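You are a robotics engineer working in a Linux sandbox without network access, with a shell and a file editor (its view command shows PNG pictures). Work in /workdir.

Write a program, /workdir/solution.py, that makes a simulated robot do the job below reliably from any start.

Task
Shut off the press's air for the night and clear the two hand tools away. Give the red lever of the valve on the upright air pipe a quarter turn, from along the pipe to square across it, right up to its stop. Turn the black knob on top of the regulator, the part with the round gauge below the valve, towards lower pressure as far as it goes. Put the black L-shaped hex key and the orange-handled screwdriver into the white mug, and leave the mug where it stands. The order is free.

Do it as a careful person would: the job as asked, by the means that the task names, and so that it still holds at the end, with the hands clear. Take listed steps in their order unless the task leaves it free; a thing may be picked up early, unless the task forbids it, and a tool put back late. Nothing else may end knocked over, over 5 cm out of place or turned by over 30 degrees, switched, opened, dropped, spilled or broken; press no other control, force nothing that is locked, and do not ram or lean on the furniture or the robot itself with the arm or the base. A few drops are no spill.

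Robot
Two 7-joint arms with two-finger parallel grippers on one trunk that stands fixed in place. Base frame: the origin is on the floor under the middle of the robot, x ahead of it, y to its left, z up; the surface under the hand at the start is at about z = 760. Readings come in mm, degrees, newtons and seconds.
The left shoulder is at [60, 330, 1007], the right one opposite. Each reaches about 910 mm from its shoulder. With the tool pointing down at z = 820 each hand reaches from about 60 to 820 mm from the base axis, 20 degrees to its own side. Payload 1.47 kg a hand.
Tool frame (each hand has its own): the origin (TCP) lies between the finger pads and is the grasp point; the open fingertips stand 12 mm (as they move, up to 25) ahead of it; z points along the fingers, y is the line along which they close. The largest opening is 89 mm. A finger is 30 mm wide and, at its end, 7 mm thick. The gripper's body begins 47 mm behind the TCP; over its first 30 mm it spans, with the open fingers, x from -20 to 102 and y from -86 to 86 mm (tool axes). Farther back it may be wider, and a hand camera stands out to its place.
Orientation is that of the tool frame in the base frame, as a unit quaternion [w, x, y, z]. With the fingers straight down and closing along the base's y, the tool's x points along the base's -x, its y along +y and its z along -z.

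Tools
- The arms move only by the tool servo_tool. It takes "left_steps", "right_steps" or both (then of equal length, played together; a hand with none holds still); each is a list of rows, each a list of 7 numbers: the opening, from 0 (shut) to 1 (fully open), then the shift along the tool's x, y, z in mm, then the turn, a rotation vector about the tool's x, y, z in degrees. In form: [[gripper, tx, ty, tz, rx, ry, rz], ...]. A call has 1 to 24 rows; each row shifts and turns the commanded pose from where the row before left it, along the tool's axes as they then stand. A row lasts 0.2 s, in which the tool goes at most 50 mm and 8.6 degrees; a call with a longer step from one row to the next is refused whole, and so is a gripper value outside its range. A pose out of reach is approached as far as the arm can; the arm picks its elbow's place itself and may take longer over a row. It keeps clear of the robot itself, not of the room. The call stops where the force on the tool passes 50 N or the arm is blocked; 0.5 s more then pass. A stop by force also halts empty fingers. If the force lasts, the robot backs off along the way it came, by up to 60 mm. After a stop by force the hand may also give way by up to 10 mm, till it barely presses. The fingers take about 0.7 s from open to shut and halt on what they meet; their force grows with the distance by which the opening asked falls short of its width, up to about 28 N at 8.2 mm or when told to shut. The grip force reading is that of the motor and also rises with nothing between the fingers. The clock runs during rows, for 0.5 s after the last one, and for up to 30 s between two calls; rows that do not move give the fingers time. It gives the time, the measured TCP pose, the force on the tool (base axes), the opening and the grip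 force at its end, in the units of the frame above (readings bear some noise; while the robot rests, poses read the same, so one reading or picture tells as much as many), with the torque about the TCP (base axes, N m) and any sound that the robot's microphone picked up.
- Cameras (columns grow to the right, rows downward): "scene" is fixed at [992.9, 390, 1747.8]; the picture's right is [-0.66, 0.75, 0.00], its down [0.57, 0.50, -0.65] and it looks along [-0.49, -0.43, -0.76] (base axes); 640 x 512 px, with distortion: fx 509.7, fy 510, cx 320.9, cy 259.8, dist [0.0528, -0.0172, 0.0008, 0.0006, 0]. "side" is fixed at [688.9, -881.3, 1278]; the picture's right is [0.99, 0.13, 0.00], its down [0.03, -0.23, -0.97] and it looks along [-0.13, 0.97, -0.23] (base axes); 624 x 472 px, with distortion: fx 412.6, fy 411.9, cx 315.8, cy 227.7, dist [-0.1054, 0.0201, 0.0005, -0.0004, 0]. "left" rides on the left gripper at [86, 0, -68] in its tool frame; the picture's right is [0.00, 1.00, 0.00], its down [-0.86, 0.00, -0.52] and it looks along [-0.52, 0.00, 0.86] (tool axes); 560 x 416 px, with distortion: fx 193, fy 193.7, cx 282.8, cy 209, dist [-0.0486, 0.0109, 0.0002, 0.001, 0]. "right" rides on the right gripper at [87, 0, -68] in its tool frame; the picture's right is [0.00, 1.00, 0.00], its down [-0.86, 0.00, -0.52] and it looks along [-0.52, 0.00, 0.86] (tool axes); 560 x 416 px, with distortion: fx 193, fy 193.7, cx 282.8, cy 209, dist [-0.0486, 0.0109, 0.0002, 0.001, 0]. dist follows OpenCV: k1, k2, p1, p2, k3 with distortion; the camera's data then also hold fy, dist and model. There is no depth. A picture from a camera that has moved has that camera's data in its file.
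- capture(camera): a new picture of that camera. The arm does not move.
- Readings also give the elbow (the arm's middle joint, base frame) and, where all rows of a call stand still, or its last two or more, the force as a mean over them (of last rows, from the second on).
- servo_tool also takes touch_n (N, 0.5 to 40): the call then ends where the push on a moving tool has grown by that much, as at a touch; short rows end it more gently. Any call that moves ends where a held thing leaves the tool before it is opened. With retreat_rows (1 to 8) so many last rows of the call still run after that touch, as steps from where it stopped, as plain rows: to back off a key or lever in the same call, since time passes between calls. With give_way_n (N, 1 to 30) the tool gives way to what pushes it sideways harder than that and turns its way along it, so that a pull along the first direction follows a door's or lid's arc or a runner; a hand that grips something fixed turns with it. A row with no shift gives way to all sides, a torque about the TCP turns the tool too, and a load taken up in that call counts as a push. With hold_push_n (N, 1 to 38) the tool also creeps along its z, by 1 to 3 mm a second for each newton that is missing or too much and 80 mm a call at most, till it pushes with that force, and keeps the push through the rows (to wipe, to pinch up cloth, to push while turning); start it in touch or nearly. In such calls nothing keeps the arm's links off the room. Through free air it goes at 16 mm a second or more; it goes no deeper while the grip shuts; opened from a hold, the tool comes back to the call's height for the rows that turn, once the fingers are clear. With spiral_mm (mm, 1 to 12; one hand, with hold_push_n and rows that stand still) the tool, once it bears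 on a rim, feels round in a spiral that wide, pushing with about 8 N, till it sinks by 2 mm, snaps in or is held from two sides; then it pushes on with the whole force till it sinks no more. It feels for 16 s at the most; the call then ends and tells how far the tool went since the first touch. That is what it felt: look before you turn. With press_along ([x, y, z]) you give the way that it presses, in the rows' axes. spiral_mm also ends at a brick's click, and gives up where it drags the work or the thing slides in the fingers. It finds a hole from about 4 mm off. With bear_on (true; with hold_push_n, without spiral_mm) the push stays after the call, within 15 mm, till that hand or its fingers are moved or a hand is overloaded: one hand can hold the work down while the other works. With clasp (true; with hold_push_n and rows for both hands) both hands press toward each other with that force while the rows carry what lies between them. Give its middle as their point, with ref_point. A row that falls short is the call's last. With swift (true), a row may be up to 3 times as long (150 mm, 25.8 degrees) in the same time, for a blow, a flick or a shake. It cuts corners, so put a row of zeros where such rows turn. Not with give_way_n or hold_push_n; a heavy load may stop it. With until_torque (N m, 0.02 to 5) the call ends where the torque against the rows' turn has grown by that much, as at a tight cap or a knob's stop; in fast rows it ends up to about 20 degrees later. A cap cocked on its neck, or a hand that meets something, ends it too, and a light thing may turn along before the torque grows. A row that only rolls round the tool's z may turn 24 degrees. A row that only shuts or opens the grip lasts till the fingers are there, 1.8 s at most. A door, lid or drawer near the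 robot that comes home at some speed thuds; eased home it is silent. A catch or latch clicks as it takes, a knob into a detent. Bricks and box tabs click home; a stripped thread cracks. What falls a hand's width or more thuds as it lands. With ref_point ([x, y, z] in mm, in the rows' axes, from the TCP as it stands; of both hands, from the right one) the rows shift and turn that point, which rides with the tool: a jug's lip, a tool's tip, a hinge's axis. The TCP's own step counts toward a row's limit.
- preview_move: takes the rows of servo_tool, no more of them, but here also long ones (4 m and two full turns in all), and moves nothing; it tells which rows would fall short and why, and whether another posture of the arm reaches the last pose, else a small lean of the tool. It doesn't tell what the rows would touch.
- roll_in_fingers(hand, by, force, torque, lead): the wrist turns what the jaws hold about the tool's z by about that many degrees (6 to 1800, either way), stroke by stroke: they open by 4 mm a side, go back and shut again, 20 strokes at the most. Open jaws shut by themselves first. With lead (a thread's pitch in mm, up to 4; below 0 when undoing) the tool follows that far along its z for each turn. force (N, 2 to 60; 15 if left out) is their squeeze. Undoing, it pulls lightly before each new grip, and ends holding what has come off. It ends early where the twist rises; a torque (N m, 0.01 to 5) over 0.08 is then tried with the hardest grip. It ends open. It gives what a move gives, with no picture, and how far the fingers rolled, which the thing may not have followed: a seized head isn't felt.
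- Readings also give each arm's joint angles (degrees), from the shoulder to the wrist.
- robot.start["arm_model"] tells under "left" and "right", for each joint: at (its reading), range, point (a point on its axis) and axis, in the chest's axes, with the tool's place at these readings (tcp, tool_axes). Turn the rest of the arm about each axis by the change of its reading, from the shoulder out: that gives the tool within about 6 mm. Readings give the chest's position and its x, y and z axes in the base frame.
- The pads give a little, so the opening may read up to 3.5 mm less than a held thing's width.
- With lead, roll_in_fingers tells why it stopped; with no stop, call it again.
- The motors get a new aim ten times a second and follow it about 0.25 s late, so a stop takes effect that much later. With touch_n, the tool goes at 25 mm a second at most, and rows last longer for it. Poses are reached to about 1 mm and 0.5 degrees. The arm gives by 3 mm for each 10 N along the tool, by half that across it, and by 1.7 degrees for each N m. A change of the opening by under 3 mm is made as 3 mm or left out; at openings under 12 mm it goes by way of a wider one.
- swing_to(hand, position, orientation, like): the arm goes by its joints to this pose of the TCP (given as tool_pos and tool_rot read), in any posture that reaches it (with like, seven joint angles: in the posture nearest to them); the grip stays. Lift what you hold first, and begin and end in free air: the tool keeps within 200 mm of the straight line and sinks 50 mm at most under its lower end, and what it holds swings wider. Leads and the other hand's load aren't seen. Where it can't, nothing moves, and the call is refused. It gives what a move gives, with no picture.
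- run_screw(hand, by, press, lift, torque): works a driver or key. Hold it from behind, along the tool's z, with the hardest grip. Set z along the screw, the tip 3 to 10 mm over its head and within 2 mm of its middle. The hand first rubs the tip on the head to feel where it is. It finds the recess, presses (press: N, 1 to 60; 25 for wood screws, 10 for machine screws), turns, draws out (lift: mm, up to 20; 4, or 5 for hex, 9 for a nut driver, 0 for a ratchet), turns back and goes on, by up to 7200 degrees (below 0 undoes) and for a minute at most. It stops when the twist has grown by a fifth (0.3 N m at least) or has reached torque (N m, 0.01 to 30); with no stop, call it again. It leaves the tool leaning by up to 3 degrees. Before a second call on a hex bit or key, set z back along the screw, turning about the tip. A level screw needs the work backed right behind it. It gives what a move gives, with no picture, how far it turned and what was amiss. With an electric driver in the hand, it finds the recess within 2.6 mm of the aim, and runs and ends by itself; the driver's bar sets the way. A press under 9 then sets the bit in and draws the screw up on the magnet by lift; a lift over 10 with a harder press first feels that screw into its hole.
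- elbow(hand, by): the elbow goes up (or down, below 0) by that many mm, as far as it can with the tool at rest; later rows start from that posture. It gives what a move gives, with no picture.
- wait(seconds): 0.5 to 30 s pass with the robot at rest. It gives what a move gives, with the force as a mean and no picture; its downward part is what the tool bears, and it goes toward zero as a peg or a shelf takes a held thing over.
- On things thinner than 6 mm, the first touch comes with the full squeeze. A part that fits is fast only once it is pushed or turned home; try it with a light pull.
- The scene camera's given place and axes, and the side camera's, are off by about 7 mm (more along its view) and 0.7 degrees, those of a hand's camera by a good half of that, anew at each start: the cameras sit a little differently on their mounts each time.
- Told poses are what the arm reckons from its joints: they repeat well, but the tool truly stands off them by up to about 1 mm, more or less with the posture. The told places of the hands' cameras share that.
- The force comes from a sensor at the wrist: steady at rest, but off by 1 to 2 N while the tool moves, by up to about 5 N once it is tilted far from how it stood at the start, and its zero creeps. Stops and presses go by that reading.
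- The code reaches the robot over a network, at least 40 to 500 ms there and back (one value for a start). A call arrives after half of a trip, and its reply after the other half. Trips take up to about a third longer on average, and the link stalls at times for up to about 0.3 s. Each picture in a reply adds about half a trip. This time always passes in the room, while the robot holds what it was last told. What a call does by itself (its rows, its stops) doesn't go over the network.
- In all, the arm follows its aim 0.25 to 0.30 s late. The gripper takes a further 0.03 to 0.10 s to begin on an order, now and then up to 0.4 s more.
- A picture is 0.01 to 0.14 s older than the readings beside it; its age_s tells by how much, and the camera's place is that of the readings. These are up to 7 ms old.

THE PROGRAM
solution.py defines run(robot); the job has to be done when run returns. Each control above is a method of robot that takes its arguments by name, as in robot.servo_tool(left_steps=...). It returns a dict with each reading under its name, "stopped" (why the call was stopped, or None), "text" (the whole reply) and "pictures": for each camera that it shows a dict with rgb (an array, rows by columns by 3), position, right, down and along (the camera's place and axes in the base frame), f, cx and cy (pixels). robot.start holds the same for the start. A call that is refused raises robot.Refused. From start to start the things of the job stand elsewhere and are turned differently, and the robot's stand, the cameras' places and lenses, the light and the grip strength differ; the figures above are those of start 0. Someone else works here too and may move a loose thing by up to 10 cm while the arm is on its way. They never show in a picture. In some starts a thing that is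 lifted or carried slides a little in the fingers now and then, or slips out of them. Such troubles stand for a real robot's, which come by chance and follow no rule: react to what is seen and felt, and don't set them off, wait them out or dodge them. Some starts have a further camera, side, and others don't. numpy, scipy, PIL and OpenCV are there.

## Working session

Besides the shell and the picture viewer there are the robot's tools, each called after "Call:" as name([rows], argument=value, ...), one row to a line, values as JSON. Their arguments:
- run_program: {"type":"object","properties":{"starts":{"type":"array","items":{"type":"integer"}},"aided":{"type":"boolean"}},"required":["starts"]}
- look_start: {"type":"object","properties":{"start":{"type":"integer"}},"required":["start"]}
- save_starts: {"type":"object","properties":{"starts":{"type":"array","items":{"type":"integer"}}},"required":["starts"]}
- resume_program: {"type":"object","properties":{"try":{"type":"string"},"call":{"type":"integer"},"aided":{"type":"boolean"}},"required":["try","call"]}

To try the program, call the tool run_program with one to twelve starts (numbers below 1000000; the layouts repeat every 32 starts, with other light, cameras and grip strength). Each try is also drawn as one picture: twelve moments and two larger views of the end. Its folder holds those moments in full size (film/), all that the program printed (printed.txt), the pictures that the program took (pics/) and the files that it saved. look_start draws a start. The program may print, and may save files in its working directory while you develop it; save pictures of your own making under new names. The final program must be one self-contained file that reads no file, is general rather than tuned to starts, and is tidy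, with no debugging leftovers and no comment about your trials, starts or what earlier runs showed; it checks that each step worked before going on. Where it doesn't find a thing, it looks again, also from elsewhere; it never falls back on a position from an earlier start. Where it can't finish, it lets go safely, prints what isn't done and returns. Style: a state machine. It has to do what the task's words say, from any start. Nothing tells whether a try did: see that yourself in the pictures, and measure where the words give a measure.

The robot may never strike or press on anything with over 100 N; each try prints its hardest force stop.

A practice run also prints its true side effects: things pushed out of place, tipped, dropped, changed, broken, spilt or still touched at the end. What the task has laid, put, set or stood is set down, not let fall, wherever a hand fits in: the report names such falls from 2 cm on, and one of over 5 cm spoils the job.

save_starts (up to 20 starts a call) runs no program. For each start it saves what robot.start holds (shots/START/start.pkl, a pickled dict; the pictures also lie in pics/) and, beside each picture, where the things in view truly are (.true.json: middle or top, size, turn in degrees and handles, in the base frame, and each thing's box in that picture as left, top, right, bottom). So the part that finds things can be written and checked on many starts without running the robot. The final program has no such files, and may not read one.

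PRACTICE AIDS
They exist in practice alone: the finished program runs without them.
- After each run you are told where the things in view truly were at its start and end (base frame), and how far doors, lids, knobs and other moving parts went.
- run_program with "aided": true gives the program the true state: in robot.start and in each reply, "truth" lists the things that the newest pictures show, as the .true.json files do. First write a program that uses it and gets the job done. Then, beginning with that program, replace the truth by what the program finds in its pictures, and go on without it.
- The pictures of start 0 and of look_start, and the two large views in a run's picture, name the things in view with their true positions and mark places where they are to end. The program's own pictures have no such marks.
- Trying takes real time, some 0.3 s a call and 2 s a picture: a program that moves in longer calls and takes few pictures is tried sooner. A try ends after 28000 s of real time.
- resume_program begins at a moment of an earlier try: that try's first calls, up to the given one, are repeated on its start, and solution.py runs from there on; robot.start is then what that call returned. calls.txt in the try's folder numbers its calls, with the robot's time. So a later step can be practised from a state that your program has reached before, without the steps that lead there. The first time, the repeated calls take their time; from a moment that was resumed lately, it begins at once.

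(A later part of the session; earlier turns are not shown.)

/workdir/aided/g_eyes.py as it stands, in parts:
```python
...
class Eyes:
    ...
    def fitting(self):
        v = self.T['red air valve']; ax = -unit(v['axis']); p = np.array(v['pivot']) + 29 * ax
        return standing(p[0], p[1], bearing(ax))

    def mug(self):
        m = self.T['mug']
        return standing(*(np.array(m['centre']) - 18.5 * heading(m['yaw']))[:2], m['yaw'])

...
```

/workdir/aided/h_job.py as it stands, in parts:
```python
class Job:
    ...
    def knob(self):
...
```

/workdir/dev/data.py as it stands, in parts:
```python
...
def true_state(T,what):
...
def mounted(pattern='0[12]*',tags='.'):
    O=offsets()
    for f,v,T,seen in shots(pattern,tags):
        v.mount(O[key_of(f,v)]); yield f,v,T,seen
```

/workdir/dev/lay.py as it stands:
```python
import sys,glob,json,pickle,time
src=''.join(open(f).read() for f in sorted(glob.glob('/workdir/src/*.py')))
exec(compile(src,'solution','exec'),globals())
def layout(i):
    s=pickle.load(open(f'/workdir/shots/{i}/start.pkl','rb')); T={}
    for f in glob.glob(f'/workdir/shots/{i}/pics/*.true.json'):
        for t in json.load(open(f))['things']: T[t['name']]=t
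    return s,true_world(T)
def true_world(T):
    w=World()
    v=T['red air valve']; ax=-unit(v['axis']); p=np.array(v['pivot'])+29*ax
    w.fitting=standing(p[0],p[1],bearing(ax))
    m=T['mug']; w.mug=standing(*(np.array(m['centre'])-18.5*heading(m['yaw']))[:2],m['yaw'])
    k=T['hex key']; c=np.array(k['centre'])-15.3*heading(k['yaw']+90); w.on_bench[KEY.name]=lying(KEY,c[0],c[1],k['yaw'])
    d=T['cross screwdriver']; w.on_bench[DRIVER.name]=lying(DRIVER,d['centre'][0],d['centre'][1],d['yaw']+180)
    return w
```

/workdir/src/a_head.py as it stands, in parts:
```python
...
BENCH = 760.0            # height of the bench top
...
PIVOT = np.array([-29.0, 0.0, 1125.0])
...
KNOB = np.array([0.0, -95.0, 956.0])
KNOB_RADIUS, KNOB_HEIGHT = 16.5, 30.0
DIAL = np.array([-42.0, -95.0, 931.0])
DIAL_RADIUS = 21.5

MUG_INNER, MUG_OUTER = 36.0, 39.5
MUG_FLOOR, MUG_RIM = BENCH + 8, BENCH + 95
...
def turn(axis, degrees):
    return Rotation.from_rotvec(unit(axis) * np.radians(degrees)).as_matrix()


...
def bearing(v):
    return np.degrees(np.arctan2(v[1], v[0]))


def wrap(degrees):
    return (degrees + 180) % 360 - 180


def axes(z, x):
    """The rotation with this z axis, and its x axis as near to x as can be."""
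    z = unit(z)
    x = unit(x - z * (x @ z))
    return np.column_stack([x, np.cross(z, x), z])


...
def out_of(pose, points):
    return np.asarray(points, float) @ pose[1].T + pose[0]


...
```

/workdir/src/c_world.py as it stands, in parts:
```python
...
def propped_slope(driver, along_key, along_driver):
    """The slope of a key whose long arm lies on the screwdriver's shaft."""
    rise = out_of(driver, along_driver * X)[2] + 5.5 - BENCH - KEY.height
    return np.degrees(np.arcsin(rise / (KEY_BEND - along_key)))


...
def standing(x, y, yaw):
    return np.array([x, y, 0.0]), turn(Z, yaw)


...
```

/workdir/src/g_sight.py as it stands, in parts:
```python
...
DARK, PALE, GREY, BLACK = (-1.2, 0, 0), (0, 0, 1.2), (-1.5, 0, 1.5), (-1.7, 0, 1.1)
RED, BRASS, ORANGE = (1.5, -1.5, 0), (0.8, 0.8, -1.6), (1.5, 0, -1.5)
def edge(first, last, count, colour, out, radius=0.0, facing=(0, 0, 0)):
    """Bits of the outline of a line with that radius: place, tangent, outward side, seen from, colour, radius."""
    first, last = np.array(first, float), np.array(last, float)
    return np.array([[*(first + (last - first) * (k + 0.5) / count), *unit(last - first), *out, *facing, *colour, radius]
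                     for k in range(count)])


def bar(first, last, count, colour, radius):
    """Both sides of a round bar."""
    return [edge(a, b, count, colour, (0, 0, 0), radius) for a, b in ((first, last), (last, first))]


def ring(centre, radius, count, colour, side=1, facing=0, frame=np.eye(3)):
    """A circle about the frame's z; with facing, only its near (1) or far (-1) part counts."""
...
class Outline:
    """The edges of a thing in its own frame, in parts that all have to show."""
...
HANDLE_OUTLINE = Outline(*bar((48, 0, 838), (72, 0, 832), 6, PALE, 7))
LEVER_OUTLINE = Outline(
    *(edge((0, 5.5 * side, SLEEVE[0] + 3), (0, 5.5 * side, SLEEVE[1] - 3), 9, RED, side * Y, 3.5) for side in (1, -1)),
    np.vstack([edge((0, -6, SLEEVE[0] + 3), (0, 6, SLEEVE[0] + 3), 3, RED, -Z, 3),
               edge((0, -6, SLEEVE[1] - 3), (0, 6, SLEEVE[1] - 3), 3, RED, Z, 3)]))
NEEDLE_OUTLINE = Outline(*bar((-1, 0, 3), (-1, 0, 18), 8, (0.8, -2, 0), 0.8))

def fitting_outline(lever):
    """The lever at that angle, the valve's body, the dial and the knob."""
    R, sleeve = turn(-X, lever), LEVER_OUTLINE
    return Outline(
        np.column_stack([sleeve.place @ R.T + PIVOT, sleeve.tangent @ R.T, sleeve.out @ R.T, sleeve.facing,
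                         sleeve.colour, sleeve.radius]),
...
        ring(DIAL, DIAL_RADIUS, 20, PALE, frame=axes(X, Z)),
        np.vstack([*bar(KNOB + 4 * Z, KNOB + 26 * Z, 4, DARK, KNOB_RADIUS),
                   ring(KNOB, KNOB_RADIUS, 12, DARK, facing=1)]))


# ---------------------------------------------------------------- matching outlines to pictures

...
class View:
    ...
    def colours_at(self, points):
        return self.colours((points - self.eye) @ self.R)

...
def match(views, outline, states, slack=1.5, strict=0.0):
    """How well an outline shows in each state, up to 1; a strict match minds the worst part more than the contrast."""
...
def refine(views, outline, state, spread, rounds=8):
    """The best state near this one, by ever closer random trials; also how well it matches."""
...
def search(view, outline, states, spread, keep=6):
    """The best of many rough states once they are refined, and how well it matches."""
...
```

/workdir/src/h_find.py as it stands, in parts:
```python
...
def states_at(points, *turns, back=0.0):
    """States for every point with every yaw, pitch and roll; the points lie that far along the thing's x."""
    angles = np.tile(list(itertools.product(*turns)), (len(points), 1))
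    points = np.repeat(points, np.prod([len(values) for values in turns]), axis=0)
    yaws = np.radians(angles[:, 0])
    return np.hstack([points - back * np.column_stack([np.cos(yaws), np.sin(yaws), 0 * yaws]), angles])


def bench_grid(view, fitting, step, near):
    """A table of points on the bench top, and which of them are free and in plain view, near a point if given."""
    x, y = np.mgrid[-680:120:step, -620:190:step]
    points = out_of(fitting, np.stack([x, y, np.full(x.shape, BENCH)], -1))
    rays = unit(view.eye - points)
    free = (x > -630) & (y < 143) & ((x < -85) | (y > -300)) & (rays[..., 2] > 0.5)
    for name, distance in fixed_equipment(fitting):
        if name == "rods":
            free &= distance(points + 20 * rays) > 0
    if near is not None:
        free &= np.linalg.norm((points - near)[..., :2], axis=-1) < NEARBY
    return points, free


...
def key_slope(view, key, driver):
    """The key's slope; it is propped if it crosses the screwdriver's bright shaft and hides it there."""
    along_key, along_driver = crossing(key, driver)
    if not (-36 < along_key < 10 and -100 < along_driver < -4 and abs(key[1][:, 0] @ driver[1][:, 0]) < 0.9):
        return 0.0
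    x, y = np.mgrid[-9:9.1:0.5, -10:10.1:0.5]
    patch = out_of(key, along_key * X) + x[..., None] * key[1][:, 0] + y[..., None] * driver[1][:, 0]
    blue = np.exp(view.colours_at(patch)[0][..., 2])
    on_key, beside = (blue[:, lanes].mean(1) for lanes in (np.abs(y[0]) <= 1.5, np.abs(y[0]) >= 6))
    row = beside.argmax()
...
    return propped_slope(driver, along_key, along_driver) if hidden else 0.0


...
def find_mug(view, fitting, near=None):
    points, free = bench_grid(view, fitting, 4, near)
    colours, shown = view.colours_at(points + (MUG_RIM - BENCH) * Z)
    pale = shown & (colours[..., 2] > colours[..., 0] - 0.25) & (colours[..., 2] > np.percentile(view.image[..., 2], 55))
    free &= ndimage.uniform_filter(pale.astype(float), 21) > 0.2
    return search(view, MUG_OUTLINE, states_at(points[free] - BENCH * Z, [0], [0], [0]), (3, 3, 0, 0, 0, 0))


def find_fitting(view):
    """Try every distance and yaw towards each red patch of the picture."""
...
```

View /workdir/v/m1.png

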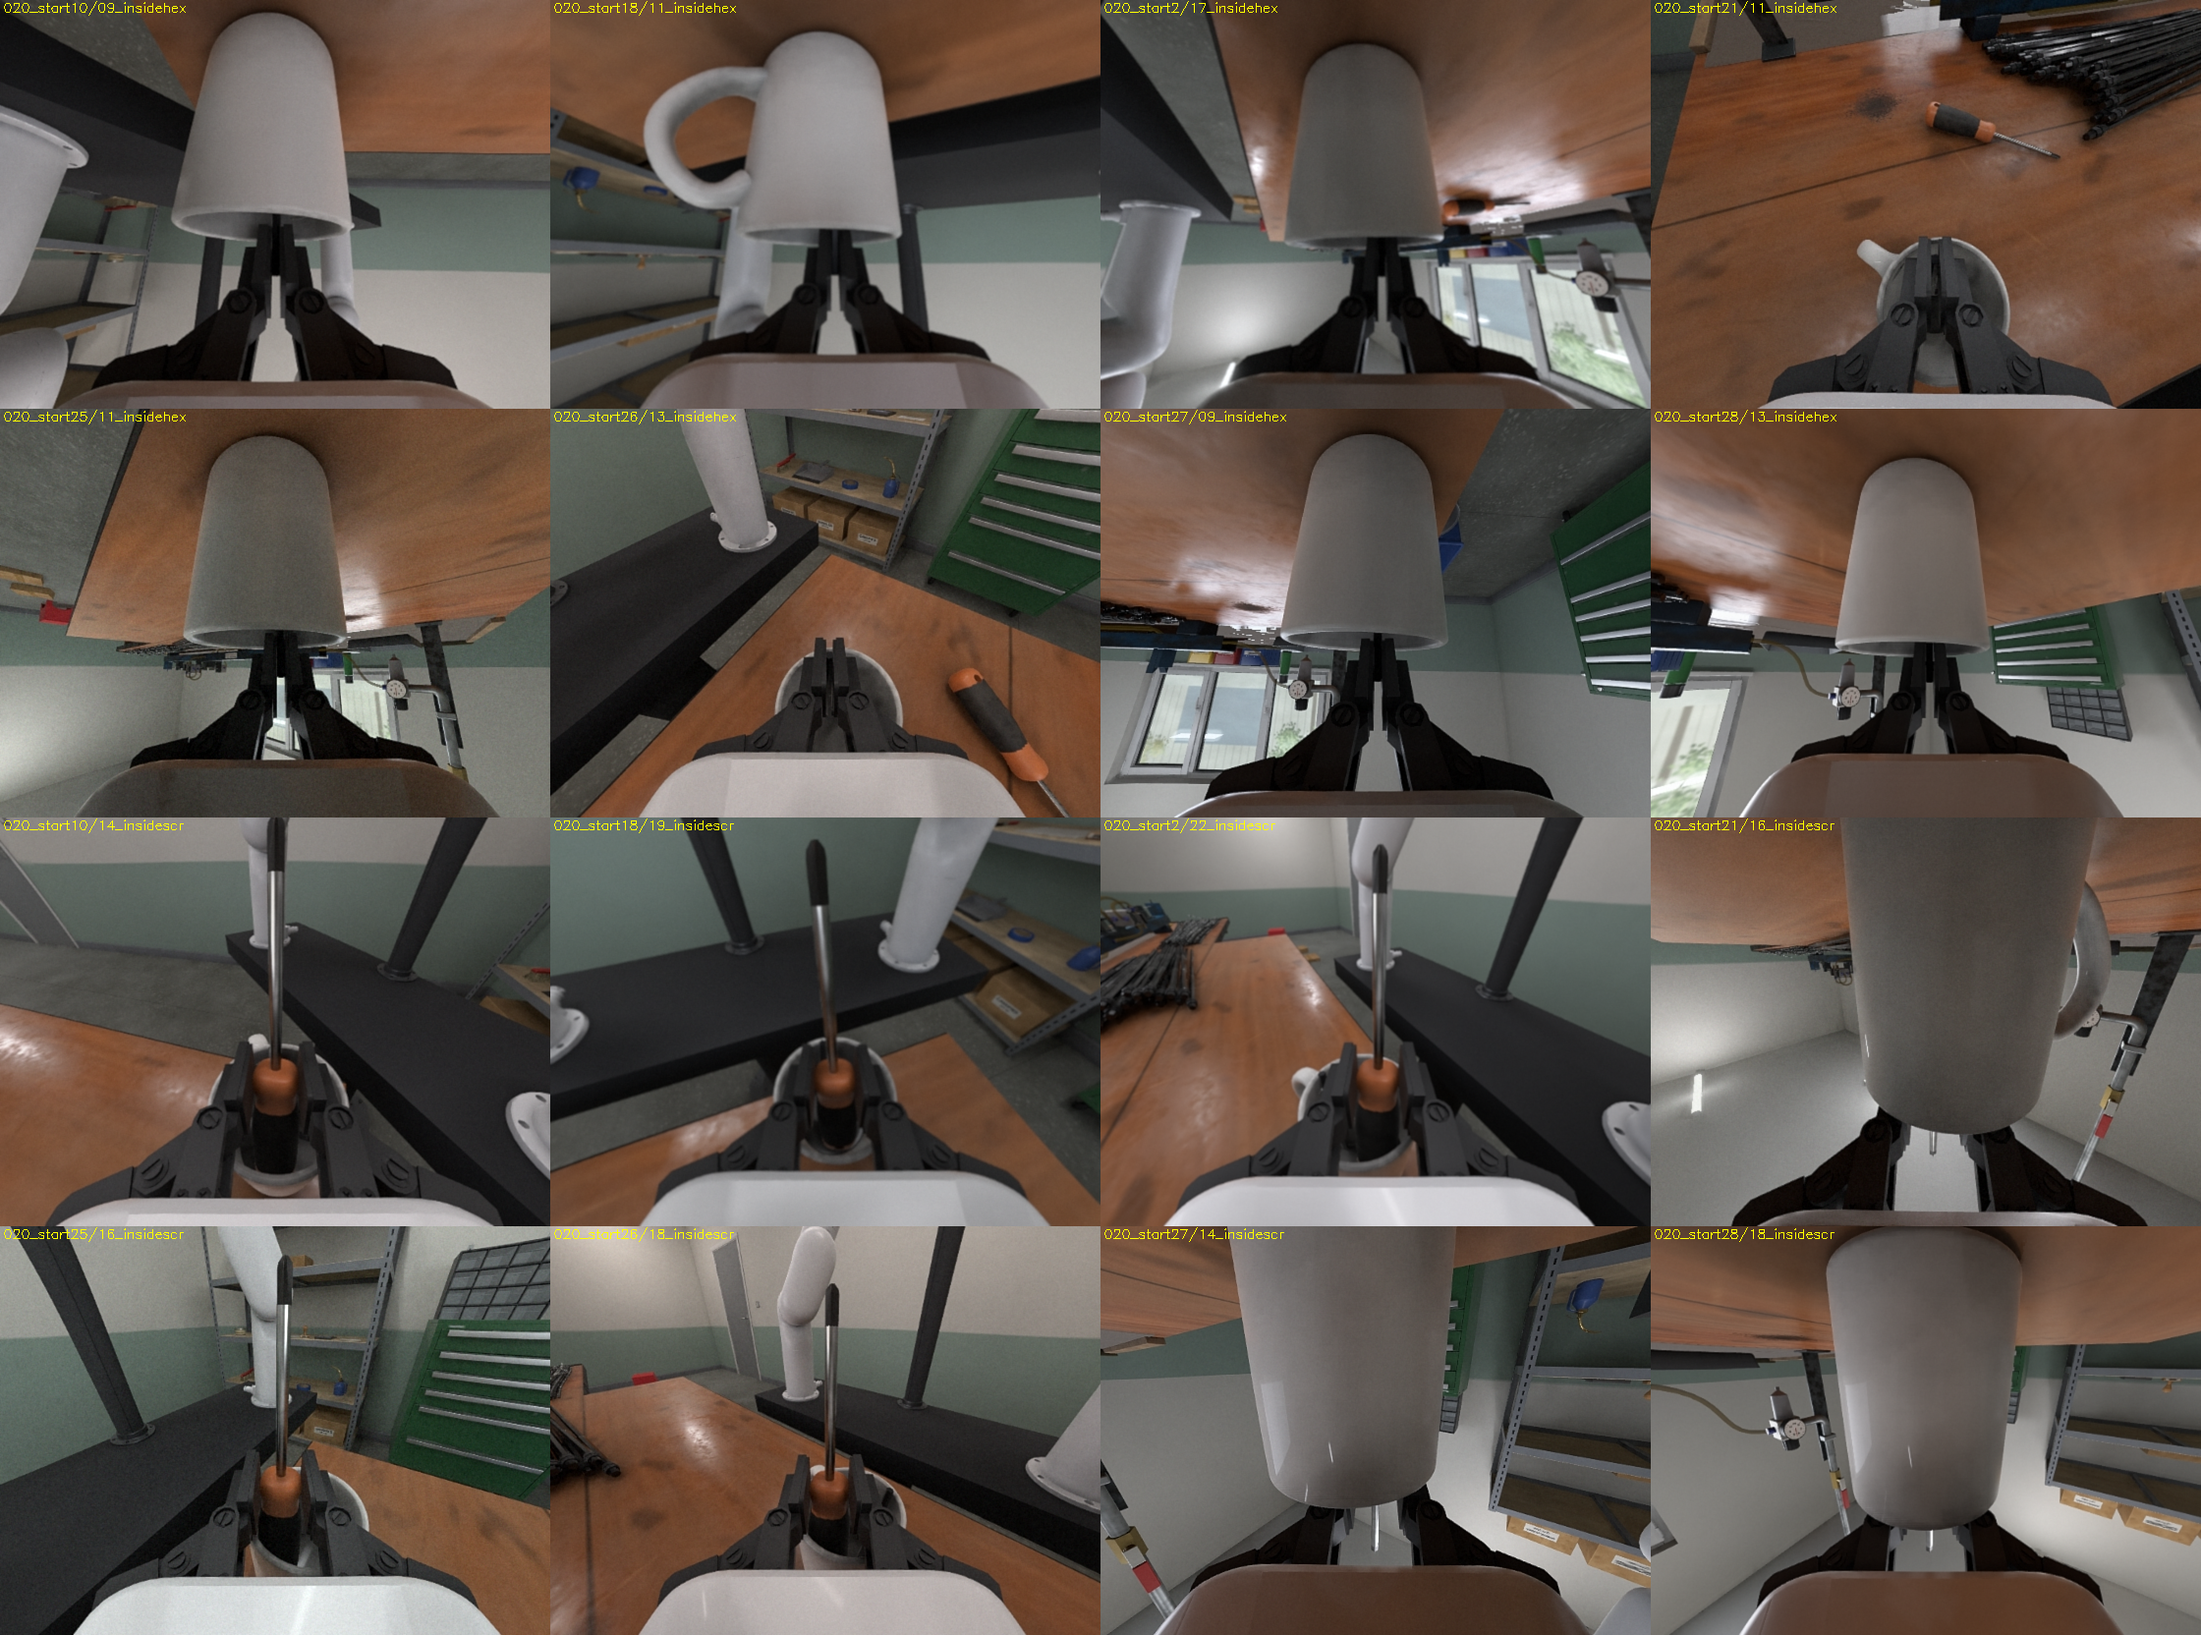

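```bash
cd /workdir && export OMP_NUM_THREADS=1 && python3 - <<'E'
s=open('/workdir/src/g_sight.py').read()
a=s.index('def fitting_outline'); b=s.index('# ---------------------------------------------------------------- matching')
s=s[:a]+'''def fitting_outline(lever, *more):
    """The lever at that angle, the valve's body, the dial and the knob."""
    R, sleeve = turn(-X, lever), LEVER_OUTLINE
    return Outline(
        np.column_stack([sleeve.place @ R.T + PIVOT, sleeve.tangent @ R.T, sleeve.out @ R.T, sleeve.facing,
                         sleeve.colour, sleeve.radius]),
        np.vstack(bar((0, 0, 1094), (0, 0, 1118), 4, BRASS, 15)),
        ring(DIAL, DIAL_RADIUS, 20, PALE, frame=axes(X, Z)),
        np.vstack([*bar(KNOB + 4 * Z, KNOB + 26 * Z, 4, DARK, KNOB_RADIUS),
                   ring(KNOB, KNOB_RADIUS, 12, DARK, facing=1)]), *more)


'''+s[b:]
s=s.replace('''

def fitting_outline(''','''BENCH_EDGE = edge((-620, BENCH_SIDE, BENCH), (-60, BENCH_SIDE, BENCH), 16, ORANGE, Y)


def fitting_outline(''',1).replace("0.8))\nBENCH_EDGE","0.8))\nBENCH_EDGE")
open('/workdir/src/g_sight.py','w').write(s)
s=open('/workdir/src/a_head.py').read()
s=s.replace("DIAL_RADIUS = 21.5\n","DIAL_RADIUS = 21.5\nBENCH_FRONT, BENCH_SIDE = -635.0, 148.0\n")
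open('/workdir/src/a_head.py','w').write(s)
s=open('/workdir/src/h_find.py').read()
s=s.replace("(x > -630) & (y < 143)","(x > BENCH_FRONT + 5) & (y < BENCH_SIDE - 5)")
s=s.replace("    hidden = on_key[row] - on_key.min() < 0.77 * (beside[row] - on_key.min())\n    return propped_slope(driver, along_key, along_driver) if hidden else 0.0",
"    hidden = on_key[row] - on_key.min() < 0.77 * (beside[row] - on_key.min())\n    return propped_slope(driver, along_key, along_driver) if hidden and beside[row] > 1.4 * np.median(beside) else 0.0")
s+='''

def find_pointer(view, outline, fitting, pivot):
    """The angle of the lever or the needle from straight up towards the fitting's y, and how well it matches."""
    points = out_of(fitting, pivot + np.array(list(itertools.product([0], (-2, 0, 2), (-2, 0, 2)))))
    states = states_at(points, [bearing(fitting[1][:, 0])], [0], range(-180, 180, 3))
    state, score = search(view, outline, states, (1, 1, 1, 0, 0, 3), keep=2)
    return (None, 0.0) if state is None else (-state[5], score)


def find_handle(view, mug):
    states = states_at(mug[None], range(0, 360, 3), [0], [0])
    return states[match([view], HANDLE_OUTLINE, states, 3, 0.25).argmax(), 3]


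def mug_contents(view, mug):
    """From above: whether the screwdriver's orange shows in the mug, and the points where thin dark parts may be."""
    x, y = np.mgrid[-42:42.1:1, -42:42.1:1]
    points = mug + np.stack([x, y, np.full(x.shape, MUG_RIM)], -1)
    colours, shown = view.colours_at(points)
    inside = shown & (np.hypot(x, y) < MUG_INNER - 3)
    orange = colours[..., 0] - colours[..., 2]
    green = ndimage.gaussian_filter(colours[..., 1], 0.8)
    thin = inside & (ndimage.grey_closing(green, 9) - green > 0.25)
    return (inside & (orange > 0.6)).sum(), points[thin]
'''
open('/workdir/src/h_find.py','w').write(s)
E
cd dev; cat > t.py <<'E'
from data import *
import collections
G=collections.defaultdict(dict)
for f,v,T,seen in mounted('013*','survey|fitting|lever|knob'): G[f.split('/')[0]][f.split('/')[1]]=(v,T)
for r,D in G.items():
    by=lambda t:[v for k,(v,T) in D.items() if t in k]
    T=list(D.values())[0][1]; ts=true_state(T,'fit'); line=r
    st,sc=find_fitting(by('fitting')[0]); line+=f' find {sc:.2f} {(st-ts)[[0,1,3]].round(1)}'
    vs=by('fitting')
    for v in by('survey')[:2]+by('lever0'):
        vs.append(v); st,sc=refine(vs,fitting_outline(0,BENCH_EDGE),st,(3,3,0,3,0,0)); line+=f' | {sc:.2f} {(st-ts)[[0,1,3]].round(1)}'
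    fit=standing(st[0],st[1],st[3])
    for t,o,p in (('fitting',NEEDLE_OUTLINE,DIAL),('knob0',NEEDLE_OUTLINE,DIAL),('lever0',LEVER_OUTLINE,PIVOT),('lever1',LEVER_OUTLINE,PIVOT)):
        a,s=find_pointer(by(t)[0],o,fit,p); line+=f' {t} {a if a is None else round(a,1)} ({s:.2f})'
    print(line)
for f,v,T,seen in mounted('0[12][3890]*','mug|survey'):
    w=true_world(T)
    if np.linalg.norm((v.eye-w.mug[0])[:2])>(90 if 'survey' in f else 200): continue
    st,sc=find_mug(v,w.fitting,w.mug[0]); o,th=mug_contents(v,st[:3])
    print(f,round(sc,2),'handle err',round(wrap(find_handle(v,st[:3])-T['mug']['yaw'])),'orange',o,'thin',len(th),'off',np.linalg.norm((v.eye-w.mug[0])[:2]).round())
E
python3 t.py
```

```text
013_start10 find 0.88 [ 2.1  3.4 -0.5] | 0.87 [ 1.8  3.1 -0.5] | 0.88 [ 3.2  5.3 -0.4] | 0.85 [ 3.1  4.2 -0.6] fitting 3.2 (0.40) knob0 133.3 (0.87) lever0 0.4 (0.99) lever1 90.2 (0.99)
013_start11 find 0.87 [-1.2  1.4 -0.2] | 0.88 [-0.4  1.4 -0.7] | 0.88 [ 1.2  1.7 -0.7] | 0.86 [ 0.4  1.4 -0.7] fitting 0.1 (0.59) knob0 132.3 (0.93) lever0 0.1 (1.00) lever1 89.5 (1.00)
013_start18 find 0.83 [ 3.7 -1.  -1.2] | 0.83 [ 2.7 -0.7 -0.6] | 0.83 [ 4.  -0.7 -0.6] | 0.79 [-0.8 -2.3 -0.8] fitting 2.4 (0.39) knob0 125.9 (0.79) lever0 -0.3 (0.99) lever1 89.6 (0.99)
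013_start2 find 0.83 [ 4.4 -0.  -1.4] | 0.84 [ 3.   0.3 -0.5] | 0.84 [ 4.2  0.  -0.7] | 0.83 [ 3.7 -0.3 -0.7] fitting -13.5 (0.41) knob0 131.8 (0.80) lever0 -0.2 (0.99) lever1 89.4 (0.99)
013_start25 find 0.86 [ 0.2 -0.4  0.2] | 0.87 [ 1.7 -0.4 -0.7] | 0.87 [ 2.  -0.2 -0.6] | 0.83 [ 2.  -0.1 -0.6] fitting 4.1 (0.58) knob0 134.4 (0.91) lever0 -0.6 (0.99) lever1 89.6 (0.99)
013_start26 find 0.84 [ 1.6  0.3 -1.9] | 0.84 [-0.3  0.8 -0.6] | 0.85 [ 1.7  0.4 -0.7] | 0.83 [ 1.3  0.4 -0.6] fitting -4.2 (0.44) knob0 132.6 (0.87) lever0 -0.3 (1.00) lever1 89.7 (1.00)
013_start27 find 0.87 [-2.3  0.1  0.6] | 0.83 [-0.3 -0.  -0.6] | 0.86 [ 1.   0.7 -0.7] | 0.81 [ 0.5  0.3 -0.7] fitting 3.1 (0.54) knob0 134.1 (0.94) lever0 0.3 (1.00) lever1 90.1 (1.00)
013_start28 find 0.83 [ 3.  -3.3 -2.5] | 0.84 [ 0.8 -2.7 -1.2] | 0.78 [ 2.6 -3.1 -1.5] | 0.79 [ 1.6 -2.5 -1.2] fitting -176.7 (0.59) knob0 132.9 (0.89) lever0 -0.4 (0.99) lever1 89.5 (1.00)
013_start30 find 0.83 [ 3.6 -1.2 -1.8] | 0.83 [ 1.5 -1.  -0.5] | 0.83 [ 2.8 -0.9 -0.5] | 0.82 [ 2.4 -0.7 -0.5] fitting -7.8 (0.34) knob0 131.9 (0.68) lever0 0.3 (0.99) lever1 89.7 (0.99)
013_start6 find 0.87 [ 5.   0.6 -2.7] | 0.84 [ 1.7  1.2 -0.7] | 0.86 [ 4.2  1.1 -0.7] | 0.82 [ 2.8  1.3 -0.7] fitting -11.4 (0.54) knob0 131.1 (0.93) lever0 -0.6 (0.99) lever1 89.8 (1.00)
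013_start11/17_mughex 0.89 handle err 0 orange 0 thin 340 off 4.0
013_start11/26_mugscr 0.73 handle err 0 orange 301 thin 197 off 2.0
013_start18/23_mughex 0.91 handle err -1 orange 0 thin 191 off 3.0
013_start18/30_mugscr 0.79 handle err -1 orange 280 thin 171 off 4.0
013_start2/21_mughex 0.91 handle err 1 orange 0 thin 110 off 5.0
013_start2/28_mugscr 0.75 handle err 1 orange 239 thin 79 off 4.0
013_start25/33_mugscr 0.84 handle err 164 orange 296 thin 176 off 1.0
013_start26/01_survey 0.75 handle err 0 orange 0 thin 174 off 72.0
013_start26/37_mugscr 0.78 handle err 0 orange 290 thin 119 off 3.0
013_start27/15_mughex 0.93 handle err 0 orange 0 thin 144 off 1.0
013_start27/22_mugscr 0.75 handle err 0 orange 238 thin 92 off 1.0
013_start28/01_survey 0.94 handle err -1 orange 0 thin 24 off 78.0
013_start28/17_mughex 0.91 handle err -1 orange 0 thin 167 off 2.0
013_start28/24_mugscr 0.8 handle err -1 orange 285 thin 278 off 4.0
013_start6/35_mugscr 0.83 handle err -1 orange 279 thin 50 off 0.0
018_start12/12_mughex 0.92 handle err 1 orange 0 thin 299 off 1.0
018_start12/17_mugscr 0.74 handle err 1 orange 313 thin 224 off 1.0
018_start16/14_mughex 0.92 handle err 0 orange 0 thin 199 off 6.0
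018_start16/19_mugscr 0.73 handle err 0 orange 296 thin 271 off 6.0
018_start18/12_mughex 0.92 handle err -1 orange 0 thin 234 off 3.0
018_start18/20_mugscr 0.8 handle err -1 orange 302 thin 160 off 3.0
018_start2/12_mughex 0.91 handle err 1 orange 0 thin 170 off 5.0
018_start2/17_mugscr 0.81 handle err 1 orange 299 thin 199 off 4.0
018_start20/01_survey 0.86 handle err -2 orange 0 thin 25 off 46.0
018_start20/14_mughex 0.93 handle err 1 orange 0 thin 58 off 6.0
018_start20/19_mugscr 0.79 handle err 1 orange 300 thin 155 off 6.0
018_start21/01_survey 0.89 handle err -1 orange 0 thin 188 off 69.0
018_start21/12_mughex 0.94 handle err -1 orange 0 thin 206 off 5.0
018_start21/17_mugscr 0.85 handle err -1 orange 0 thin 354 off 3.0
018_start25/14_mughex 0.91 handle err -1 orange 0 thin 251 off 0.0
018_start25/19_mugscr 0.82 handle err -4 orange 291 thin 291 off 3.0
018_start28/01_survey 0.93 handle err -1 orange 0 thin 20 off 78.0
018_start28/12_mughex 0.91 handle err -1 orange 0 thin 100 off 4.0
018_start28/17_mugscr 0.81 handle err -1 orange 283 thin 154 off 4.0
018_start3/01_survey 0.8 handle err 0 orange 0 thin 137 off 74.0
018_start3/14_mughex 0.93 handle err 0 orange 0 thin 129 off 1.0
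018_start3/19_mugscr 0.85 handle err 0 orange 20 thin 257 off 3.0
018_start30/12_mughex 0.9 handle err 1 orange 0 thin 111 off 2.0
018_start30/17_mugscr 0.79 handle err 1 orange 328 thin 196 off 6.0
019_start10/12_mughex 0.93 handle err 1 orange 0 thin 137 off 3.0
019_start10/17_mugscr 0.91 handle err 1 orange 681 thin 198 off 5.0
019_start18/14_mughex 0.9 handle err -1 orange 0 thin 33 off 4.0
019_start2/16_mughex 0.89 handle err 1 orange 0 thin 125 off 4.0
019_start2/28_mugscr 0.85 handle err 1 orange 485 thin 280 off 4.0
019_start21/01_survey 0.91 handle err -1 orange 0 thin 180 off 68.0
019_start21/18_mughex 0.93 handle err -1 orange 0 thin 122 off 3.0
019_start21/23_mugscr 0.82 handle err -1 orange 617 thin 202 off 4.0
019_start24/10_mughex 0.89 handle err -1 orange 0 thin 196 off 4.0
019_start24/15_mugscr 0.78 handle err -1 orange 436 thin 407 off 5.0
019_start25/32_mugscr 0.83 handle err -1 orange 648 thin 122 off 1.0
019_start26/01_survey 0.79 handle err 0 orange 0 thin 166 off 73.0
019_start26/12_mughex 0.89 handle err 0 orange 0 thin 142 off 1.0
019_start26/17_mugscr 0.83 handle err 0 orange 597 thin 368 off 3.0
019_start27/10_mughex 0.92 handle err 0 orange 0 thin 170 off 5.0
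019_start27/19_mugscr 0.79 handle err 0 orange 596 thin 366 off 5.0
020_start10/10_mughex 0.92 handle err 1 orange 0 thin 142 off 5.0
020_start10/15_mugscr 0.87 handle err 1 orange 716 thin 258 off 5.0
020_start18/12_mughex 0.89 handle err -1 orange 0 thin 89 off 4.0
020_start18/20_mugscr 0.85 handle err -1 orange 649 thin 94 off 4.0
020_start2/18_mughex 0.9 handle err 1 orange 0 thin 255 off 2.0
020_start2/23_mugscr 0.83 handle err 1 orange 538 thin 229 off 4.0
020_start21/01_survey 0.89 handle err -1 orange 0 thin 191 off 68.0
020_start21/12_mughex 0.94 handle err -1 orange 0 thin 202 off 4.0
020_start21/17_mugscr 0.88 handle err -1 orange 579 thin 251 off 4.0
020_start25/12_mughex 0.9 handle err -1 orange 0 thin 224 off 1.0
020_start25/17_mugscr 0.79 handle err 1 orange 661 thin 236 off 1.0
020_start26/01_survey 0.78 handle err 0 orange 0 thin 177 off 73.0
020_start26/14_mughex 0.89 handle err 0 orange 0 thin 115 off 3.0
020_start26/19_mugscr 0.83 handle err 0 orange 528 thin 438 off 4.0
020_start27/10_mughex 0.9 handle err 0 orange 0 thin 251 off 5.0
020_start27/15_mugscr 0.79 handle err 0 orange 564 thin 371 off 1.0
020_start28/01_survey 0.93 handle err -1 orange 0 thin 20 off 78.0
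020_start28/14_mughex 0.9 handle err 2 orange 0 thin 108 off 4.0
020_start28/19_mugscr 0.86 handle err -1 orange 581 thin 157 off 3.0
```

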